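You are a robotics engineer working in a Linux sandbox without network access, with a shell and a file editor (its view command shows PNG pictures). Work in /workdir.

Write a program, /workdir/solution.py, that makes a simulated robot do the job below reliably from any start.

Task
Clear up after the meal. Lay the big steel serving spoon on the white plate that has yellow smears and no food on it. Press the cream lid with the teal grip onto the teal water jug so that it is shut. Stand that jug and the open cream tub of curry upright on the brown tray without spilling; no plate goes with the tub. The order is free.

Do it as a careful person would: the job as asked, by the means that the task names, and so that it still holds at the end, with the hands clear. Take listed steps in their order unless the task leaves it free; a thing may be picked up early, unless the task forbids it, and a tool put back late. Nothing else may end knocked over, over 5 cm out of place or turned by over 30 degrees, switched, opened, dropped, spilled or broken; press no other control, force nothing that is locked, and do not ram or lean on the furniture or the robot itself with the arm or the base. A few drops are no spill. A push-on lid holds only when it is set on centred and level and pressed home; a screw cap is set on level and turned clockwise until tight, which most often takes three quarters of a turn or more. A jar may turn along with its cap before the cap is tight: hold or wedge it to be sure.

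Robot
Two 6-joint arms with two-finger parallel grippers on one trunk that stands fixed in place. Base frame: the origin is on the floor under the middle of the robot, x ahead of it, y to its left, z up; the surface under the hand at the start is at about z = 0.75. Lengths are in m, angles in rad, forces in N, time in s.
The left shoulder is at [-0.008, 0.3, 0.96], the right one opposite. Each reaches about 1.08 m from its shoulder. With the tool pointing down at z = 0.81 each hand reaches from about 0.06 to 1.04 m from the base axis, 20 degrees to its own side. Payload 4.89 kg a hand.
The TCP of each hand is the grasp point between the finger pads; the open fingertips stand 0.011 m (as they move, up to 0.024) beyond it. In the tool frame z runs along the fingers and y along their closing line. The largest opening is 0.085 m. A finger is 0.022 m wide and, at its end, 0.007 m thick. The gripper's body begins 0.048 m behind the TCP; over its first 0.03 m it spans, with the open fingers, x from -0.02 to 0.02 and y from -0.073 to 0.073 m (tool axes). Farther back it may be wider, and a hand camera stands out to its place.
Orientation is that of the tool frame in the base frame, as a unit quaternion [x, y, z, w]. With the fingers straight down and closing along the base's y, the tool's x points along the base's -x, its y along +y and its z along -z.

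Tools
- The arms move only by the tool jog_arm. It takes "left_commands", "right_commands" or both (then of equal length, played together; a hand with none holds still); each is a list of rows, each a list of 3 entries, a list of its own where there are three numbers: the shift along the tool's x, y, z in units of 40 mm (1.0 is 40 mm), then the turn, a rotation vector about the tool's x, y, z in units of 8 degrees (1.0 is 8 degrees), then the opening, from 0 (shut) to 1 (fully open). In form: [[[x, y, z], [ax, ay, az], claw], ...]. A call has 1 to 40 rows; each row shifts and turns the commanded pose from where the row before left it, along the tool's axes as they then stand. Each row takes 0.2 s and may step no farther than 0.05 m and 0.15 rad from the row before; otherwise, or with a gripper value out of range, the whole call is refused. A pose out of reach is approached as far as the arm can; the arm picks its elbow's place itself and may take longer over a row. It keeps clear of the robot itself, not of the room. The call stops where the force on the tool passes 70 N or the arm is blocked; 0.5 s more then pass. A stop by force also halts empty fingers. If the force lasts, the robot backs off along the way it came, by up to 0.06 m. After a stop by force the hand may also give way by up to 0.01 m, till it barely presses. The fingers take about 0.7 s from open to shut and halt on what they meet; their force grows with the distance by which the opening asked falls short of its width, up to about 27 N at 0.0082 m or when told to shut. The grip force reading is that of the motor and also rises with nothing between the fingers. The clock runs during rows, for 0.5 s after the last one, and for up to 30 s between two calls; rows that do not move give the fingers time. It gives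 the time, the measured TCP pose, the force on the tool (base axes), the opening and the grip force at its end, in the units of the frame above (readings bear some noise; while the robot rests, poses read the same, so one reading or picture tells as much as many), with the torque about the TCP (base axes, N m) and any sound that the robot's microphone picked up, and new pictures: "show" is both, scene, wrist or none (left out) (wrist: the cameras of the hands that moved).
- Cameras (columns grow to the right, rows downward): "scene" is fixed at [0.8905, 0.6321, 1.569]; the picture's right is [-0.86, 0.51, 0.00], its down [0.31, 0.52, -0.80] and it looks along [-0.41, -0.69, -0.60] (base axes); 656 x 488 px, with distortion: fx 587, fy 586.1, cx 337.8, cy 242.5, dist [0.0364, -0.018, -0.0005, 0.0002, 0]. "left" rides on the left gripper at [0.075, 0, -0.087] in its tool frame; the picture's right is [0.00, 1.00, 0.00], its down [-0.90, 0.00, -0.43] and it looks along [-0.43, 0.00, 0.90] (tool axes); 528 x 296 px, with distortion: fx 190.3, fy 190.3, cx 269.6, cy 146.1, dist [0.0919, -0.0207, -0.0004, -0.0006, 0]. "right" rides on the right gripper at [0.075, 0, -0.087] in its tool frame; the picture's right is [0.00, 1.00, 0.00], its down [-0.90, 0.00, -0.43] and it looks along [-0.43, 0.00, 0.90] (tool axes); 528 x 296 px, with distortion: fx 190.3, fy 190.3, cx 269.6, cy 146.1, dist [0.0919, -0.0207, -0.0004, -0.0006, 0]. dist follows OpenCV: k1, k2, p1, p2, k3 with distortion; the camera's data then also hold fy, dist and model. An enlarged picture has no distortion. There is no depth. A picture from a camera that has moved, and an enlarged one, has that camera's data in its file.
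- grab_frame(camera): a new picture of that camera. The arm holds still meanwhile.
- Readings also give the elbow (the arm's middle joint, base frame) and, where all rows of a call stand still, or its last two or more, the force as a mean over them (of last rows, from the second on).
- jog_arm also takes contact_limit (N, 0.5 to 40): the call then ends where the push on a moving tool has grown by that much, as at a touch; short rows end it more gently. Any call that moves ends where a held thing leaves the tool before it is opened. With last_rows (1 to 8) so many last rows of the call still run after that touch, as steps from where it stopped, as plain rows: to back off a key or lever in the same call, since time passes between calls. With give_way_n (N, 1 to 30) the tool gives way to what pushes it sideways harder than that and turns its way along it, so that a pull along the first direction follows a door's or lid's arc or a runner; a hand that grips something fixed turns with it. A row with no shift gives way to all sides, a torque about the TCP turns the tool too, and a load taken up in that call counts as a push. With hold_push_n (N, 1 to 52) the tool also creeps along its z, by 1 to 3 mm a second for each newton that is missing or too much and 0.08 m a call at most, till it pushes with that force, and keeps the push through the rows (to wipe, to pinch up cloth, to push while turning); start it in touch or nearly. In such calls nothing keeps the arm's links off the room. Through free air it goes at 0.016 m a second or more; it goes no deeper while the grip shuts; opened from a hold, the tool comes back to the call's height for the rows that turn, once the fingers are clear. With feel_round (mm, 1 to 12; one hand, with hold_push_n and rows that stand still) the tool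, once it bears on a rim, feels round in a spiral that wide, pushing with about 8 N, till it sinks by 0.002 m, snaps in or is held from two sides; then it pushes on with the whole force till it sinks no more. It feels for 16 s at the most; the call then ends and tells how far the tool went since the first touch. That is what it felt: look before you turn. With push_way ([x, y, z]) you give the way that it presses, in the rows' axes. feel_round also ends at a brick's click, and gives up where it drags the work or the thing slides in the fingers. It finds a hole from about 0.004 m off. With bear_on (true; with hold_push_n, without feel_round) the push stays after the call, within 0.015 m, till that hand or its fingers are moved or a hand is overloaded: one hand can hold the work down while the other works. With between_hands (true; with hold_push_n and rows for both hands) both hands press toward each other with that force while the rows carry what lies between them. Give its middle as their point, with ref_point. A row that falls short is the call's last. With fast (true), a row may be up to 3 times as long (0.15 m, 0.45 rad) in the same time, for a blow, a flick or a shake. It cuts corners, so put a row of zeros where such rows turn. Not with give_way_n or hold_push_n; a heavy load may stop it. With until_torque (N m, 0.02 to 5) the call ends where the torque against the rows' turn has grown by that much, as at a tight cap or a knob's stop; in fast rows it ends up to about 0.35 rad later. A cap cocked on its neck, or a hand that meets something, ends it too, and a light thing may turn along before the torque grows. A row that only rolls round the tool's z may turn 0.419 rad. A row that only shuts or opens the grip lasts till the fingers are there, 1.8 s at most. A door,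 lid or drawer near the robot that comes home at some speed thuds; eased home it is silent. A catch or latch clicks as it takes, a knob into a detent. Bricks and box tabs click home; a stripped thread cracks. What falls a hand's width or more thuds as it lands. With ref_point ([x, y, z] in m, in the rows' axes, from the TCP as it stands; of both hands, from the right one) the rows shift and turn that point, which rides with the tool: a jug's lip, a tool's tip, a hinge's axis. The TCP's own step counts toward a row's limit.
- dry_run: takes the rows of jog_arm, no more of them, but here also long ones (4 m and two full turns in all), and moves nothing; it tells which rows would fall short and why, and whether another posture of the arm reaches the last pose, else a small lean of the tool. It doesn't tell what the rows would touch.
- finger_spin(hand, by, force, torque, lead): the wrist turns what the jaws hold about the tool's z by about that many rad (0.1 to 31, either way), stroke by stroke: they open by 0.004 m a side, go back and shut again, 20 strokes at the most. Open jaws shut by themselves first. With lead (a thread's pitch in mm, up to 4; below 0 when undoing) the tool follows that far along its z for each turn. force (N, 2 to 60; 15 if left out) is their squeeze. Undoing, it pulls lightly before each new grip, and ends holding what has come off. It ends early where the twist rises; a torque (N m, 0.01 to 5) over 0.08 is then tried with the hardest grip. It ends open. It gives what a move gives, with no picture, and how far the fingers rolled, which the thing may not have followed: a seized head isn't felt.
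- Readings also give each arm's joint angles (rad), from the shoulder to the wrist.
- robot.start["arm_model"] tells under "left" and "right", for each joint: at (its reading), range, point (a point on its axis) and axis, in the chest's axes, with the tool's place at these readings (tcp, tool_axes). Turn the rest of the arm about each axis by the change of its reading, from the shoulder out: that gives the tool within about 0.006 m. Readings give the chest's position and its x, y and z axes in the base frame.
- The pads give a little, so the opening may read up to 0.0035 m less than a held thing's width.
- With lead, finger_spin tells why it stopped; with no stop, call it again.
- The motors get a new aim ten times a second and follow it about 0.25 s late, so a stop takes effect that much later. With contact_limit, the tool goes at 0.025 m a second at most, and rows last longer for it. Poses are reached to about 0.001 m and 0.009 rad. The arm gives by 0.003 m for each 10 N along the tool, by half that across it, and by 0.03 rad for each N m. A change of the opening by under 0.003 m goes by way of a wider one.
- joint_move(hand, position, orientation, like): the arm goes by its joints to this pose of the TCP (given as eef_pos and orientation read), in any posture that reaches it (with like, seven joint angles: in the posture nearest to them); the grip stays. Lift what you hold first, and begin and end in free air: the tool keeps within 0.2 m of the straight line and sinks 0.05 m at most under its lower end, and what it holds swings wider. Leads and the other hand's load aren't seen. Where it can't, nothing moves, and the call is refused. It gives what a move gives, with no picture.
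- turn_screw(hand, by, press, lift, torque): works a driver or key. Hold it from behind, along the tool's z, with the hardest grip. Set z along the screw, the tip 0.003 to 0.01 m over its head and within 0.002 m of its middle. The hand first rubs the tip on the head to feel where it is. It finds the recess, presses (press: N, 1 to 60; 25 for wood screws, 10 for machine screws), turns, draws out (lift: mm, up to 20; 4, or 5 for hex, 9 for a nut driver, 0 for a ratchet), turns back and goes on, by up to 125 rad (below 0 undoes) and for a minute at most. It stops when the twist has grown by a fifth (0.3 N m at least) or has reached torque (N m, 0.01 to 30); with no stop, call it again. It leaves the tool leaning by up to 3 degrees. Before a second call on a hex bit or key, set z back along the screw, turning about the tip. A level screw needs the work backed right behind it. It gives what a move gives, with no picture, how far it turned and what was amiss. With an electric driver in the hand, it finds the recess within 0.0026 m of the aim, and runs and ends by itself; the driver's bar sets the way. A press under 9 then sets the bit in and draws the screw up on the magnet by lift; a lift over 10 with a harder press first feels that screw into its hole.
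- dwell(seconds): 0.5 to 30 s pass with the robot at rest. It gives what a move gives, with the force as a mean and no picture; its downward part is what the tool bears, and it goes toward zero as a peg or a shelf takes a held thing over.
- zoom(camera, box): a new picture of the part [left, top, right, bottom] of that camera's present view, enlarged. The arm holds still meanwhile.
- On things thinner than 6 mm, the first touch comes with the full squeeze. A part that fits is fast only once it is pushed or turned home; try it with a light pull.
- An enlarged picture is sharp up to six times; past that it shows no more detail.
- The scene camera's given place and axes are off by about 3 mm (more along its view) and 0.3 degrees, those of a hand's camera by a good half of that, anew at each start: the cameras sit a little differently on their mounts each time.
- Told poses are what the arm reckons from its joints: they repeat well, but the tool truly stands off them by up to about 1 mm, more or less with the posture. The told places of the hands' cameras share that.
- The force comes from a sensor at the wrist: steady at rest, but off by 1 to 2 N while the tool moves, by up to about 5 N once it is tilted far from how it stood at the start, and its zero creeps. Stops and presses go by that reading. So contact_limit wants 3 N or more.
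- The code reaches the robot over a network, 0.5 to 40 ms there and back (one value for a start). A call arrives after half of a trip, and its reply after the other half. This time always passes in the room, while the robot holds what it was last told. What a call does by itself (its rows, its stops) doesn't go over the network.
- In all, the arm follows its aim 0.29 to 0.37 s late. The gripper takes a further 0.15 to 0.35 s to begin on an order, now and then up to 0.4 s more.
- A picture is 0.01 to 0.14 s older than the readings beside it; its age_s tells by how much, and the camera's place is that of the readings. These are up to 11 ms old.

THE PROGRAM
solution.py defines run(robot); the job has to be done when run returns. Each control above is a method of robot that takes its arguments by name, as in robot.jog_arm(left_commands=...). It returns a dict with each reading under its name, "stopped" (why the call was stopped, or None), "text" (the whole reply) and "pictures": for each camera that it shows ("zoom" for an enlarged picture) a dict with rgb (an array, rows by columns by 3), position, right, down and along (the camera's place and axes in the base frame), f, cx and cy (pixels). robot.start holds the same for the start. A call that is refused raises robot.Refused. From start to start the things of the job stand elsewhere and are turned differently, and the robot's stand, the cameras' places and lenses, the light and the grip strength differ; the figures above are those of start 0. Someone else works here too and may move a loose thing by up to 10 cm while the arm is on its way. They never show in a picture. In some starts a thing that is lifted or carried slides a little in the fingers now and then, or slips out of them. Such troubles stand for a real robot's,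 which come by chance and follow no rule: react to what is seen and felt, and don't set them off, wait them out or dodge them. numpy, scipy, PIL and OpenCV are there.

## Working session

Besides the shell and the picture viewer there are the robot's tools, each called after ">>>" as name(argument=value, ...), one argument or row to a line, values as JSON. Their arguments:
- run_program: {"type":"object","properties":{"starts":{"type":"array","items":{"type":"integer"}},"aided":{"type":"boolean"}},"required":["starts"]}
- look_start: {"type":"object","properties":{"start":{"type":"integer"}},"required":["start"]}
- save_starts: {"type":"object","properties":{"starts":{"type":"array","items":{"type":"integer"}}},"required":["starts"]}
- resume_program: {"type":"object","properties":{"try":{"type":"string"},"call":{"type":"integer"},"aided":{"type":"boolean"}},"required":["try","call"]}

Start 0 reads:
time: 0.0
left_eef_pos: [0.4732, 0.029, 1.1009]
left_orientation: [0.0, 1.0, 0.0, 0.0]
left_force: [0.0, 0.0, 0.0]
left_moment: [0.0, 0.0, 0.0]
left_gripper_width: 0.0853
left_gripper_force: 0.1
left_joint angles: [0.52, 0.148, 0.0, 1.518, 1.667, 1.571, 0.518]
left_elbow: [0.1109, 0.383, 1.3799]
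right_eef_pos: [0.6151, -0.4634, 1.1285]
right_orientation: [0.0, 1.0, 0.001, 0.001]
right_force: [0.0, 0.0, 0.0]
right_moment: [0.0, 0.0, 0.0]
right_gripper_width: 0.0853
right_gripper_force: 0.0
right_joint angles: [-0.321, 0.115, 0.0, 1.485, 1.602, 1.569, -0.321]
right_elbow: [0.1079, -0.429, 1.3819]
chest position: [-0.0001, -0.0002, 0.96]
chest axes: [[1.0, -0.0002, 0.0], [0.0002, 1.0, 0.0], [0.0, 0.0, 1.0]]
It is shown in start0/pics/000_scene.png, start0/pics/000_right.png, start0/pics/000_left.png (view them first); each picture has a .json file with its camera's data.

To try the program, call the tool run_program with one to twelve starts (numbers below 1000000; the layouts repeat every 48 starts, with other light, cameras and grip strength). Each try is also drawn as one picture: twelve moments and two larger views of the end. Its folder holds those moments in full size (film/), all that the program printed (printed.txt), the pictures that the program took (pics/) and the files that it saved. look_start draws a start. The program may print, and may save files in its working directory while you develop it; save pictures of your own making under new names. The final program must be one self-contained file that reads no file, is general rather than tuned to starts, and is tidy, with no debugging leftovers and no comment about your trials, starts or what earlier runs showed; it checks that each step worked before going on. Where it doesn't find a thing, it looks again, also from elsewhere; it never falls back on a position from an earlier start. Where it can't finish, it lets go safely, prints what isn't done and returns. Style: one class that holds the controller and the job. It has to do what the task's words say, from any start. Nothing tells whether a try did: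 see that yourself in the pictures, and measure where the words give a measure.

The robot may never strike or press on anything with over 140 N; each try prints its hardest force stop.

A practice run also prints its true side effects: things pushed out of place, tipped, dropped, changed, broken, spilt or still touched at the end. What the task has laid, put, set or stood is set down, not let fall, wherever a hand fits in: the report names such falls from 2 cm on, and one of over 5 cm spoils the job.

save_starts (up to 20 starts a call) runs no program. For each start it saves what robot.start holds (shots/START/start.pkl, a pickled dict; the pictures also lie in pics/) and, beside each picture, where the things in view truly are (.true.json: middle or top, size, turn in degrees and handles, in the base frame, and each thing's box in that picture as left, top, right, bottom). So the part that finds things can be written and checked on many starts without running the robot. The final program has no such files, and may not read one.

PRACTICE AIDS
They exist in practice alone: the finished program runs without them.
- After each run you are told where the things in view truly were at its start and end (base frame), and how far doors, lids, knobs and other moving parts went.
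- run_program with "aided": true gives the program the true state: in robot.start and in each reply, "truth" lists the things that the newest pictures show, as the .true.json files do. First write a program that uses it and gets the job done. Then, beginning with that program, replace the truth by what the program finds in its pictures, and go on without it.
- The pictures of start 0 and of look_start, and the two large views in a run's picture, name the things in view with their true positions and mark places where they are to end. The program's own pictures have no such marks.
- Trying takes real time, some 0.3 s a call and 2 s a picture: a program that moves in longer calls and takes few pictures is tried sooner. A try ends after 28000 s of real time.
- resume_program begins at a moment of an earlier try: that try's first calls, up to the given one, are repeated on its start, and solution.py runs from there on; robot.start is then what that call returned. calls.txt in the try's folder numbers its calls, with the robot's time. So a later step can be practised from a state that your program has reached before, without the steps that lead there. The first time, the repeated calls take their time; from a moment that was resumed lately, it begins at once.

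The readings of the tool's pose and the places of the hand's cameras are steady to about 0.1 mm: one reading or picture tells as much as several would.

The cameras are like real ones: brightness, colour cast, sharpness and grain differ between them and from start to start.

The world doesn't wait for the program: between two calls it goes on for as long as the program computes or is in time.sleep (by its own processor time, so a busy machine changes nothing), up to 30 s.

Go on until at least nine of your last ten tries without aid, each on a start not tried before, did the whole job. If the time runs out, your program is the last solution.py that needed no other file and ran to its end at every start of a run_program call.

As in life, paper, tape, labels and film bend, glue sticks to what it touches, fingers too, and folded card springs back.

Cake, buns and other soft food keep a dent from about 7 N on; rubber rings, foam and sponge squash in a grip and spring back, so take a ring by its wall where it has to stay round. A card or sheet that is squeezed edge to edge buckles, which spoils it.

```bash
cd /workdir && ls -laR . | head -50 && cat start0/pics/*.json; nproc; free -g; python3 -c "import sys, cv2, numpy, scipy; print(sys.version, cv2.__version__, numpy.__version__, scipy.__version__)"; pip list 2>/dev/null
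```

```text
.:
total 16
drwxr-xr-x  4 agent agent 4096 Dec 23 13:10 .
drwxr-xr-x 22 root  root  4096 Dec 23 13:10 ..
drwxr-xr-x  2 agent agent 4096 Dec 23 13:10 pics
drwxr-xr-x  3 agent agent 4096 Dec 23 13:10 start0

./pics:
total 8
drwxr-xr-x 2 agent agent 4096 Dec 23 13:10 .
drwxr-xr-x 4 agent agent 4096 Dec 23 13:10 ..

./start0:
total 12
drwxr-xr-x 3 agent agent 4096 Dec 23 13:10 .
drwxr-xr-x 4 agent agent 4096 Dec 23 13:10 ..
drwxr-xr-x 2 agent agent 4096 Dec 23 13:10 pics

./start0/pics:
total 884
drwxr-xr-x 2 agent agent   4096 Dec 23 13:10 .
drwxr-xr-x 3 agent agent   4096 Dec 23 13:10 ..
-rw-r--r-- 1 agent agent    275 Jan  1  1970 000_left.json
-rw-r--r-- 1 agent agent 211627 Jan  1  1970 000_left.png
-rw-r--r-- 1 agent agent    273 Jan  1  1970 000_right.json
-rw-r--r-- 1 agent agent 220039 Jan  1  1970 000_right.png
-rw-r--r-- 1 agent agent    275 Jan  1  1970 000_scene.json
-rw-r--r-- 1 agent agent 446666 Jan  1  1970 000_scene.png
{"position": [0.3975, 0.0287, 1.1884], "right": [0.0016, 1.0, 0.0001], "down": [0.9026, -0.0014, 0.4305], "along": [0.4305, -0.0006, -0.9026], "f": 190.3, "cx": 269.6, "cy": 146.1, "fy": 190.3, "dist": [0.0919, -0.0207, -0.0004, -0.0006, 0], "model": "radial", "age_s": 0.05}{"position": [0.5407, -0.4641, 1.215], "right": [0.0012, 1.0, 0.0011], "down": [0.902, -0.0016, 0.4316], "along": [0.4316, 0.0004, -0.902], "f": 190.3, "cx": 269.6, "cy": 146.1, "fy": 190.3, "dist": [0.0919, -0.0207, -0.0004, -0.0006, 0], "model": "radial", "age_s": 0.051}{"position": [0.8905, 0.6321, 1.569], "right": [-0.8617, 0.5073, 0.0], "down": [0.3053, 0.5186, -0.7986], "along": [-0.4052, -0.6882, -0.6018], "f": 587.0, "cx": 337.8, "cy": 242.5, "fy": 586.1, "dist": [0.0364, -0.018, -0.0005, 0.0002, 0], "model": "radial", "age_s": 0.047}2
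               total        used        free      shared  buff/cache   available
Mem:               3           0           3           0           0           3
Swap:              0           0           0
3.13.15 (main, Aug  5 2026, 12:25:43) [GCC 15.3.0] 4.12.0 2.3.5 1.16.1
```

View /workdir/start0/pics/000_scene.png

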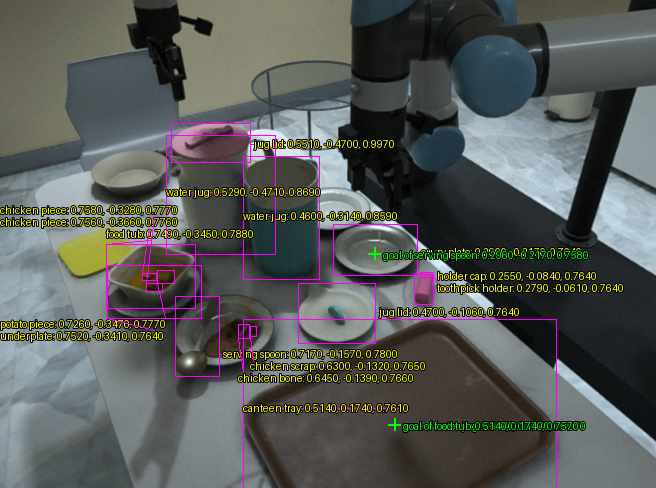

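View /workdir/start0/pics/000_right.png

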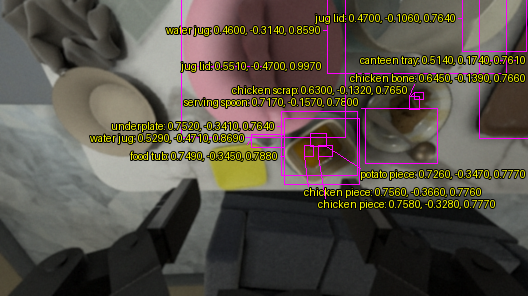

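View /workdir/start0/pics/000_left.png

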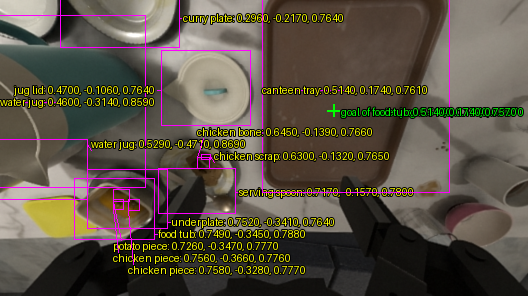

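>>> save_starts(
  starts=[0,1,2,3,4,5,6,7,8,9,10,11,12,13,14,15,16,17,18,19],
)

```text
shots/0: start.pkl, pics/000_scene.true.json, pics/000_right.true.json, pics/000_left.true.json
shots/1: start.pkl, pics/000_scene.true.json, pics/000_right.true.json, pics/000_left.true.json
shots/2: start.pkl, pics/000_scene.true.json, pics/000_right.true.json, pics/000_left.true.json
shots/3: start.pkl, pics/000_scene.true.json, pics/000_right.true.json, pics/000_left.true.json
shots/4: start.pkl, pics/000_scene.true.json, pics/000_right.true.json, pics/000_left.true.json
shots/5: start.pkl, pics/000_scene.true.json, pics/000_right.true.json, pics/000_left.true.json
shots/6: start.pkl, pics/000_scene.true.json, pics/000_right.true.json, pics/000_left.true.json
shots/7: start.pkl, pics/000_scene.true.json, pics/000_right.true.json, pics/000_left.true.json
shots/8: start.pkl, pics/000_scene.true.json, pics/000_right.true.json, pics/000_left.true.json
shots/9: start.pkl, pics/000_scene.true.json, pics/000_right.true.json, pics/000_left.true.json
shots/10: start.pkl, pics/000_scene.true.json, pics/000_right.true.json, pics/000_left.true.json
shots/11: start.pkl, pics/000_scene.true.json, pics/000_right.true.json, pics/000_left.true.json
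shots/12: start.pkl, pics/000_scene.true.json, pics/000_right.true.json, pics/000_left.true.json
shots/13: start.pkl, pics/000_scene.true.json, pics/000_right.true.json, pics/000_left.true.json
shots/14: start.pkl, pics/000_scene.true.json, pics/000_right.true.json, pics/000_left.true.json
shots/15: start.pkl, pics/000_scene.true.json, pics/000_right.true.json, pics/000_left.true.json
shots/16: start.pkl, pics/000_scene.true.json, pics/000_right.true.json, pics/000_left.true.json
shots/17: start.pkl, pics/000_scene.true.json, pics/000_right.true.json, pics/000_left.true.json
shots/18: start.pkl, pics/000_scene.true.json, pics/000_right.true.json, pics/000_left.true.json
shots/19: start.pkl, pics/000_scene.true.json, pics/000_right.true.json, pics/000_left.true.json
```

```bash
cd /workdir && ls -R shots/0 && cat shots/0/pics/000_scene.true.json && python3 -c "
import pickle
s=pickle.load(open('shots/0/start.pkl','rb'))
for k,v in s.items():
    if k=='pictures':
        for c,p in v.items(): print(c,{a:(b if a!='rgb' else b.shape) for a,b in p.items()})
    else: print(k,':',v)
"
```

```text
shots/0:
pics
start.pkl

shots/0/pics:
000_left.json
000_left.png
000_left.true.json
000_right.json
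000_right.png
000_right.true.json
000_scene.json
000_scene.png
000_scene.true.json
{"time_s": 0.0, "things": [{"name": "serving spoon", "centre": [0.717, -0.157, 0.78], "size": [0.208, 0.055, 0.011], "yaw": -125.0, "tilt": 2, "foot_top_z": [0.77, 0.79], "box": [175, 296, 219, 376]}, {"name": "curry plate", "centre": [0.296, -0.217, 0.764], "size": [0.185, 0.185, 0.028], "yaw": -50.0, "tilt": 0, "foot_top_z": [0.75, 0.778], "box": [333, 224, 417, 275]}, {"name": "water jug", "centre": [0.46, -0.314, 0.859], "size": [0.229, 0.15, 0.218], "yaw": 28.0, "tilt": 0, "foot_top_z": [0.75, 0.968], "handles": [[0.364, -0.365, 0.89]], "box": [243, 156, 319, 279]}, {"name": "canteen tray", "centre": [0.514, 0.174, 0.761], "size": [0.43, 0.32, 0.022], "yaw": 179.0, "tilt": 0, "foot_top_z": [0.75, 0.772], "box": [243, 319, 556, 494]}, {"name": "food tub", "centre": [0.749, -0.345, 0.788], "size": [0.136, 0.127, 0.066], "yaw": -52.0, "tilt": 0, "foot_top_z": [0.755, 0.821], "box": [106, 244, 195, 308]}, {"name": "jug lid", "centre": [0.551, -0.47, 0.997], "size": [0.162, 0.162, 0.032], "yaw": 2.0, "tilt": 0, "foot_top_z": [0.981, 1.013], "box": [171, 123, 250, 162]}, {"name": "water jug", "centre": [0.529, -0.471, 0.869], "size": [0.241, 0.166, 0.239], "yaw": 2.0, "tilt": 0, "foot_top_z": [0.75, 0.989], "handles": [[0.415, -0.475, 0.9]], "box": [166, 135, 275, 254]}, {"name": "jug lid", "centre": [0.47, -0.106, 0.764], "size": [0.182, 0.149, 0.029], "yaw": -90.0, "tilt": 0, "foot_top_z": [0.75, 0.779], "box": [298, 283, 375, 343]}, {"name": "potato piece", "centre": [0.726, -0.347, 0.777], "size": [0.037, 0.031, 0.036], "yaw": -128.0, "tilt": 0, "foot_top_z": [0.759, 0.795], "box": [157, 270, 174, 283]}, {"name": "chicken piece", "centre": [0.756, -0.366, 0.776], "size": [0.032, 0.025,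 0.034], "yaw": -28.0, "tilt": 0, "foot_top_z": [0.759, 0.793], "box": [142, 273, 156, 280]}, {"name": "toothpick holder", "centre": [0.279, -0.061, 0.764], "size": [0.029, 0.029, 0.062], "yaw": -46.0, "tilt": 90, "foot_top_z": [0.75, 0.779], "box": [414, 274, 433, 304]}, {"name": "chicken piece", "centre": [0.758, -0.328, 0.777], "size": [0.042, 0.025, 0.036], "yaw": -50.0, "tilt": 0, "foot_top_z": [0.759, 0.795], "box": [146, 283, 162, 291]}, {"name": "chicken scrap", "centre": [0.63, -0.132, 0.765], "size": [0.026, 0.012, 0.007], "yaw": -117.0, "tilt": 9, "foot_top_z": [0.76, 0.77], "box": [250, 326, 256, 336]}, {"name": "underplate", "centre": [0.752, -0.341, 0.764], "size": [0.185, 0.185, 0.028], "yaw": -70.0, "tilt": 0, "foot_top_z": [0.75, 0.778], "box": [107, 265, 201, 318]}, {"name": "chicken bone", "centre": [0.645, -0.139, 0.766], "size": [0.033, 0.006, 0.006], "yaw": -142.0, "tilt": 7, "foot_top_z": [0.762, 0.77], "box": [238, 324, 249, 338]}, {"name": "holder cap", "centre": [0.255, -0.084, 0.764], "size": [0.029, 0.029, 0.011], "yaw": -49.0, "tilt": 90, "foot_top_z": [0.75, 0.779], "box": [420, 272, 433, 277]}]}stopped : None
text : time: 0.0
left_eef_pos: [0.4732, 0.029, 1.1009]
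left_orientation: [0.0, 1.0, 0.0, 0.0]
left_force: [0.0, 0.0, 0.0]
left_moment: [0.0, 0.0, 0.0]
left_gripper_width: 0.0853
left_gripper_force: 0.1
left_joint angles: [0.52, 0.148, 0.0, 1.518, 1.667, 1.571, 0.518]
left_elbow: [0.1109, 0.383, 1.3799]
right_eef_pos: [0.6151, -0.4634, 1.1285]
right_orientation: [0.0, 1.0, 0.001, 0.001]
right_force: [0.0, 0.0, 0.0]
right_moment: [0.0, 0.0, 0.0]
right_gripper_width: 0.0853
right_gripper_force: 0.0
right_joint angles: [-0.321, 0.115, 0.0, 1.485, 1.602, 1.569, -0.321]
right_elbow: [0.1079, -0.429, 1.3819]
chest position: [-0.0001, -0.0002, 0.96]
chest axes: [[1.0, -0.0002, 0.0], [0.0002, 1.0, 0.0], [0.0, 0.0, 1.0]]
time : 0.0
left_eef_pos : [0.4732, 0.029, 1.1009]
left_orientation : [0.0, 1.0, 0.0, 0.0]
left_force : [0.0, 0.0, 0.0]
left_moment : [0.0, 0.0, 0.0]
left_gripper_width : 0.0853
left_gripper_force : 0.1
left_joint angles : [0.52, 0.148, 0.0, 1.518, 1.667, 1.571, 0.518]
left_elbow : [0.1109, 0.383, 1.3799]
right_eef_pos : [0.6151, -0.4634, 1.1285]
right_orientation : [0.0, 1.0, 0.001, 0.001]
right_force : [0.0, 0.0, 0.0]
right_moment : [0.0, 0.0, 0.0]
right_gripper_width : 0.0853
right_gripper_force : 0.0
right_joint angles : [-0.321, 0.115, 0.0, 1.485, 1.602, 1.569, -0.321]
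right_elbow : [0.1079, -0.429, 1.3819]
chest position : [-0.0001, -0.0002, 0.96]
chest axes : [[1.0, -0.0002, 0.0], [0.0002, 1.0, 0.0], [0.0, 0.0, 1.0]]
scene {'position': array([0.8905, 0.6321, 1.569 ]), 'right': array([-0.8617,  0.5073,  0.    ]), 'down': array([ 0.3053,  0.5186, -0.7986]), 'along': array([-0.4052, -0.6882, -0.6018]), 'f': 587.0, 'cx': 337.8, 'cy': 242.5, 'fy': 586.1, 'dist': array([ 0.0364, -0.018 , -0.0005,  0.0002,  0.    ]), 'model': 'radial', 'age_s': 0.047, 'rgb': (488, 656, 3)}
right {'position': array([ 0.5407, -0.4641,  1.215 ]), 'right': array([0.0012, 1.    , 0.0011]), 'down': array([ 0.902 , -0.0016,  0.4316]), 'along': array([ 4.316e-01,  4.000e-04, -9.020e-01]), 'f': 190.3, 'cx': 269.6, 'cy': 146.1, 'fy': 190.3, 'dist': array([ 0.0919, -0.0207, -0.0004, -0.0006,  0.    ]), 'model': 'radial', 'age_s': 0.051, 'rgb': (296, 528, 3)}
left {'position': array([0.3975, 0.0287, 1.1884]), 'right': array([1.6e-03, 1.0e+00, 1.0e-04]), 'down': array([ 0.9026, -0.0014,  0.4305]), 'along': array([ 4.305e-01, -6.000e-04, -9.026e-01]), 'f': 190.3, 'cx': 269.6, 'cy': 146.1, 'fy': 190.3, 'dist': array([ 0.0919, -0.0207, -0.0004, -0.0006,  0.    ]), 'model': 'radial', 'age_s': 0.05, 'rgb': (296, 528, 3)}
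arm_model : {'left': {'at': [0.51958, 0.14765, 0.0, 1.51879, 1.66644, 1.57045, 0.51889], 'range': [[-2.96706, 2.96706], [-1.65806, 1.95477], [0.0, 0.0], [0.03491, 2.86234], [-1.15192, 4.76475], [-2.96706, 2.96706], [-3.05433, 3.05433]], 'point': [[0.06, 0.42, 0.0], [-0.0085, 0.3002, 0.0], [-0.0085, 0.3002, 0.0], [0.1108, 0.3829, 0.4204], [0.4495, 0.1891, 0.3829], [0.3865, 0.0789, 0.3829], [0.4733, 0.0292, 0.2829]], 'axis': [[0.0, 0.0, -1.0], [0.4965, 0.868, 0.0], [0.0, 0.0, 0.0], [0.4965, 0.868, 0.0], [-0.4965, -0.868, 0.0], [0.8681, -0.4965, -0.0001], [0.0002, 0.0002, 1.0]], 'slides': [False, False, False, False, False, False, False], 'tcp': [0.4732, 0.0292, 0.1408], 'tool_axes': [[-1.0, 0.0006, 0.0002], [0.0006, 1.0, -0.0002], [-0.0002, -0.0002, -1.0]]}, 'right': {'at': [-0.32149, 0.11467, 0.0, 1.48597, 1.60151, 1.56957, -0.32132], 'range': [[-2.96706, 2.96706], [-1.65806, 1.95477], [0.0, 0.0], [0.03491, 2.86234], [-1.15192, 4.76475], [-2.96706, 2.96706], [-3.05433, 3.05433]], 'point': [[0.06, -0.42, 0.0], [0.1036, -0.2891, 0.0], [0.1036, -0.2891, 0.0], [0.1084, -0.4287, 0.4222], [0.4801, -0.5525, 0.4104], [0.5203, -0.432, 0.4104], [0.6152, -0.4635, 0.3105]], 'axis': [[0.0, 0.0, 1.0], [0.3159, 0.9488, 0.0], [0.0, 0.0, 0.0], [0.3159, 0.9488, 0.0], [-0.3159, -0.9488, 0.0], [-0.9488, 0.3159, -0.0007], [0.001, 0.001, -1.0]], 'slides': [False, False, False, False, False, False, False], 'tcp': [0.6154, -0.4634, 0.1685], 'tool_axes': [[-1.0, 0.0002, -0.001], [0.0002, 1.0, 0.001], [0.001, 0.001, -1.0]]}}
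```

```bash
cd /workdir && mkdir -p dev view && cat > dev/montage.py <<'E'
import sys,cv2,numpy as np
def montage(ims,cols,out,labels=None):
    h=max(i.shape[0] for i in ims);w=max(i.shape[1] for i in ims)
    rows=(len(ims)+cols-1)//cols
    M=np.zeros((rows*h,cols*w,3),np.uint8)
    for k,i in enumerate(ims):
        r,c=divmod(k,cols)
        M[r*h:r*h+i.shape[0],c*w:c*w+i.shape[1]]=i
        if labels: cv2.putText(M,str(labels[k]),(c*w+5,r*h+18),0,0.6,(0,255,255),2)
    cv2.imwrite(out,M)
if __name__=='__main__':
    out=sys.argv[1];cols=int(sys.argv[2]);fs=sys.argv[3:]
    montage([cv2.imread(f) for f in fs],cols,out,[f.replace('shots/','').replace('pics/','')[-24:] for f in fs])
E
python3 dev/montage.py view/a.png 3 shots/{0,1,2,3,4,5}/pics/000_scene.png
python3 dev/montage.py view/b.png 3 shots/{6,7,8,9,10,11}/pics/000_scene.png
python3 dev/montage.py view/c.png 3 shots/{12,13,14,15,16,17}/pics/000_scene.png
```

```text
(no output)
```

View /workdir/view/a.png

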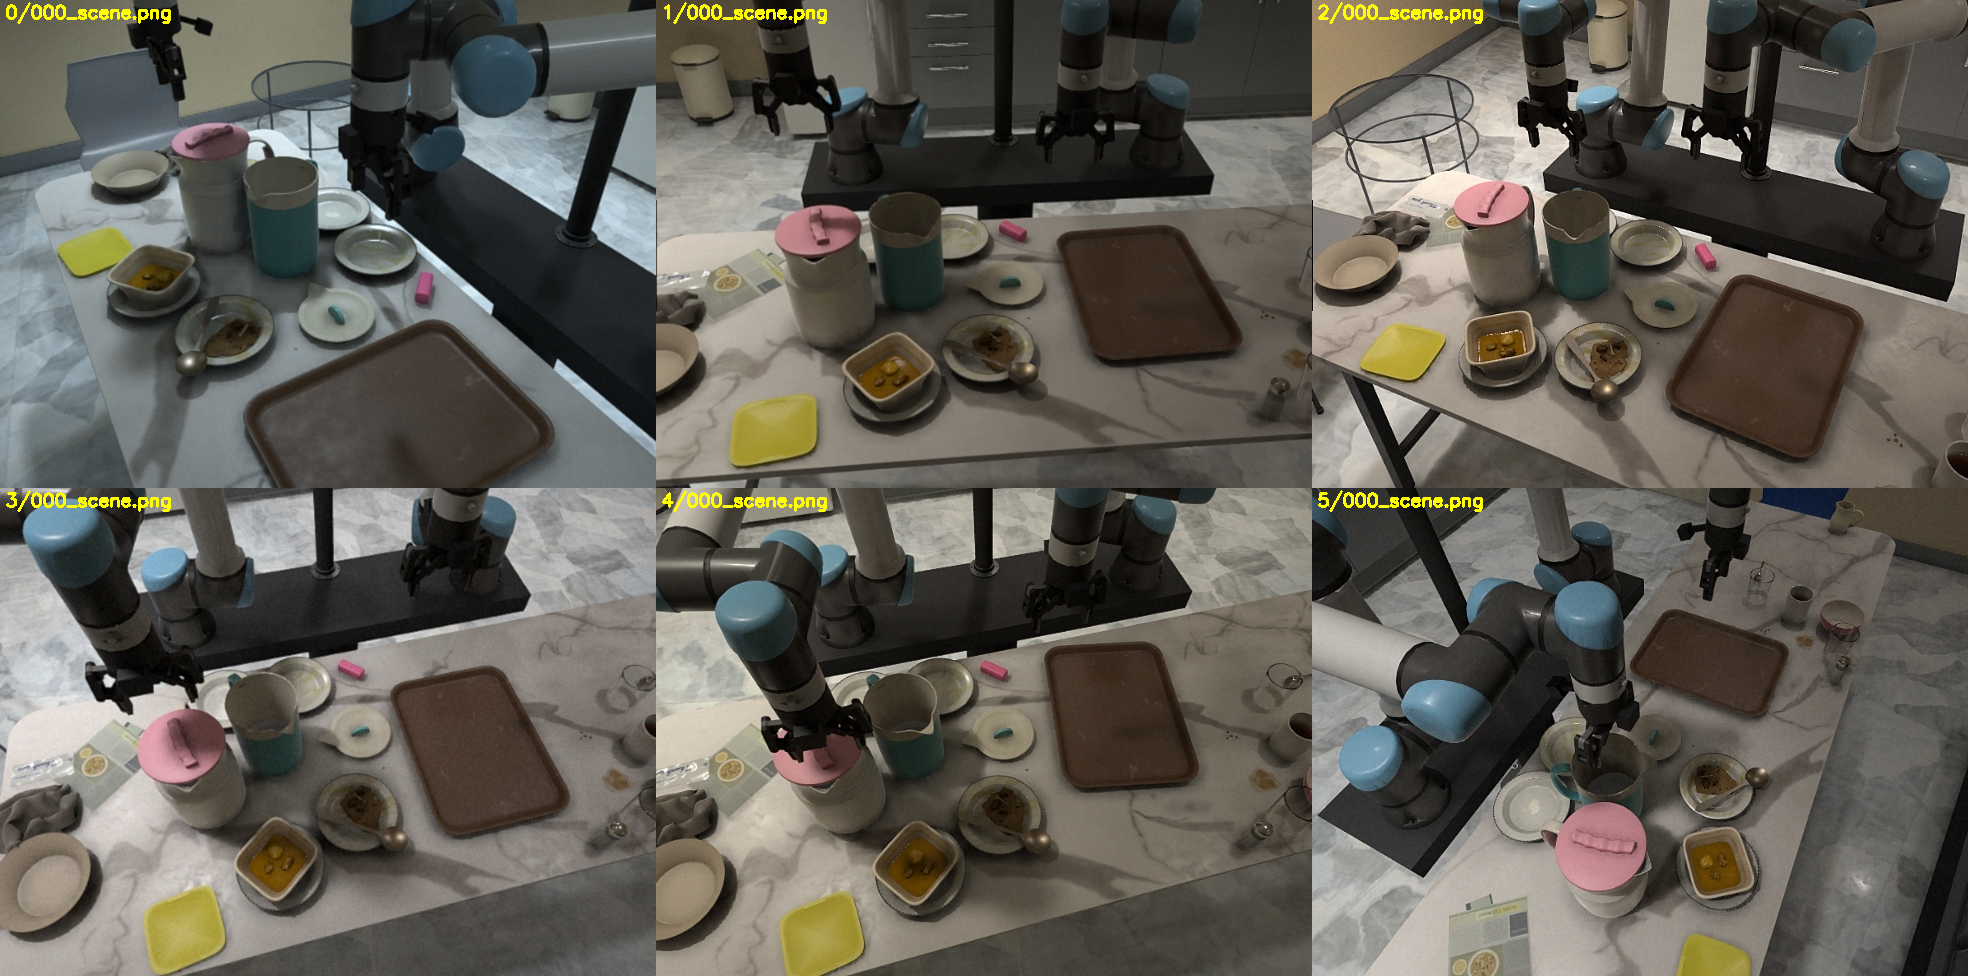

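View /workdir/view/b.png

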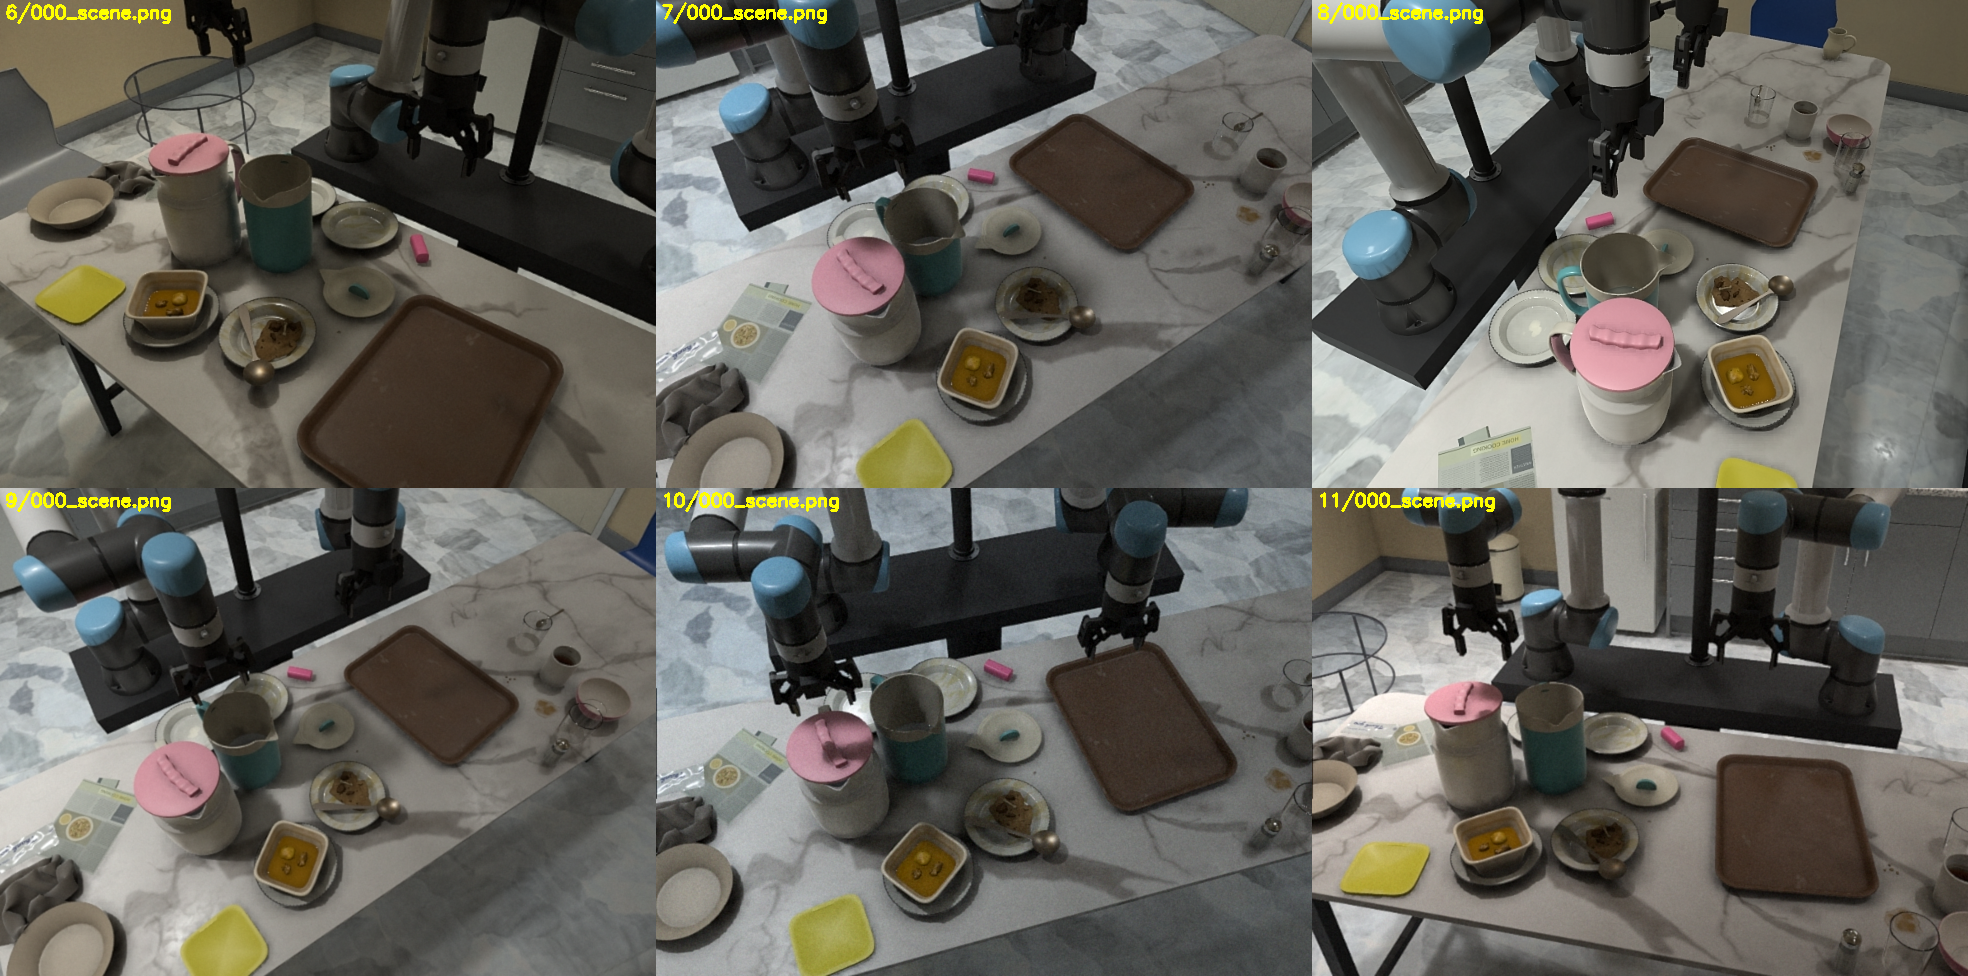

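View /workdir/view/c.png

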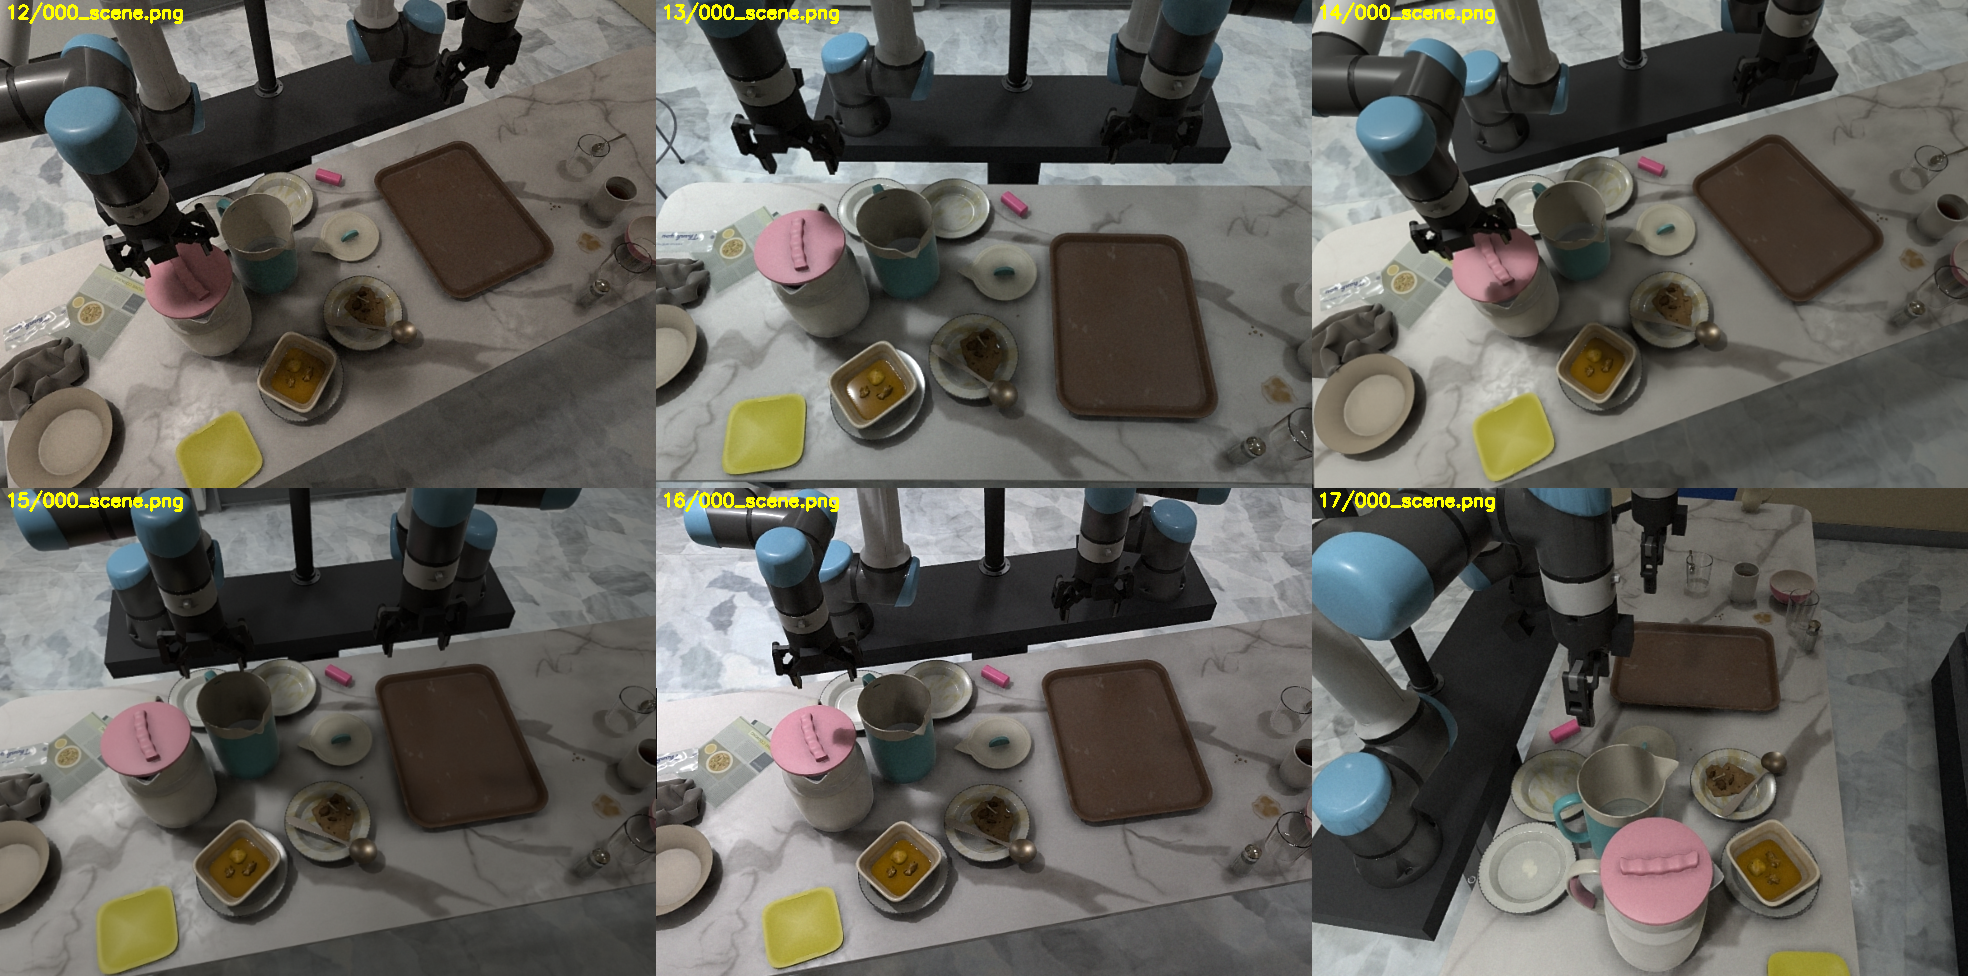

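```bash
cd /workdir && cat > dev/stats.py <<'E'
import json,glob,pickle,numpy as np,sys
def things(s):
    T={}
    for c in('scene','left','right'):
        for t in json.load(open(f'shots/{s}/pics/000_{c}.true.json'))['things']:
            T[(t['name'],tuple(t['size']))]=t
    return T
if __name__=='__main__':
    A={}
    S=sorted(int(p.split('/')[1]) for p in glob.glob('shots/*'))
    for s in S:
        for k,t in things(s).items(): A.setdefault(k,[]).append((s,t))
    for k,v in A.items():
        print(k,len(v))
        if k[0] in('serving spoon','water jug','jug lid','food tub','canteen tray','curry plate','underplate'):
            print('   ',' | '.join(f"{t['centre'][0]:.3f},{t['centre'][1]:.3f},{t['foot_top_z'][0]:.3f},{t['yaw']:.0f}" for s,t in v))
    for s in S:
        st=pickle.load(open(f'shots/{s}/start.pkl','rb'))
        p=st['pictures']
        print(s,st['left_eef_pos'],st['right_eef_pos'],st['chest position'],p['scene']['position'],p['scene']['f'],p['left']['f'],p['right']['f'],p['left']['rgb'].shape,p['scene']['rgb'].shape,np.round(p['right']['position']-st['right_eef_pos'],3),p['right']['along'].round(2),p['right']['model'])
E
python3 dev/stats.py
```

```text
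Traceback (most recent call last):
  File "/workdir/dev/stats.py", line 12, in <module>
    for k,t in things(s).items(): A.setdefault(k,[]).append((s,t))
               ~~~~~~^^^
  File "/workdir/dev/stats.py", line 6, in things
    T[(t['name'],tuple(t['size']))]=t
                       ~^^^^^^^^
KeyError: 'size'
```

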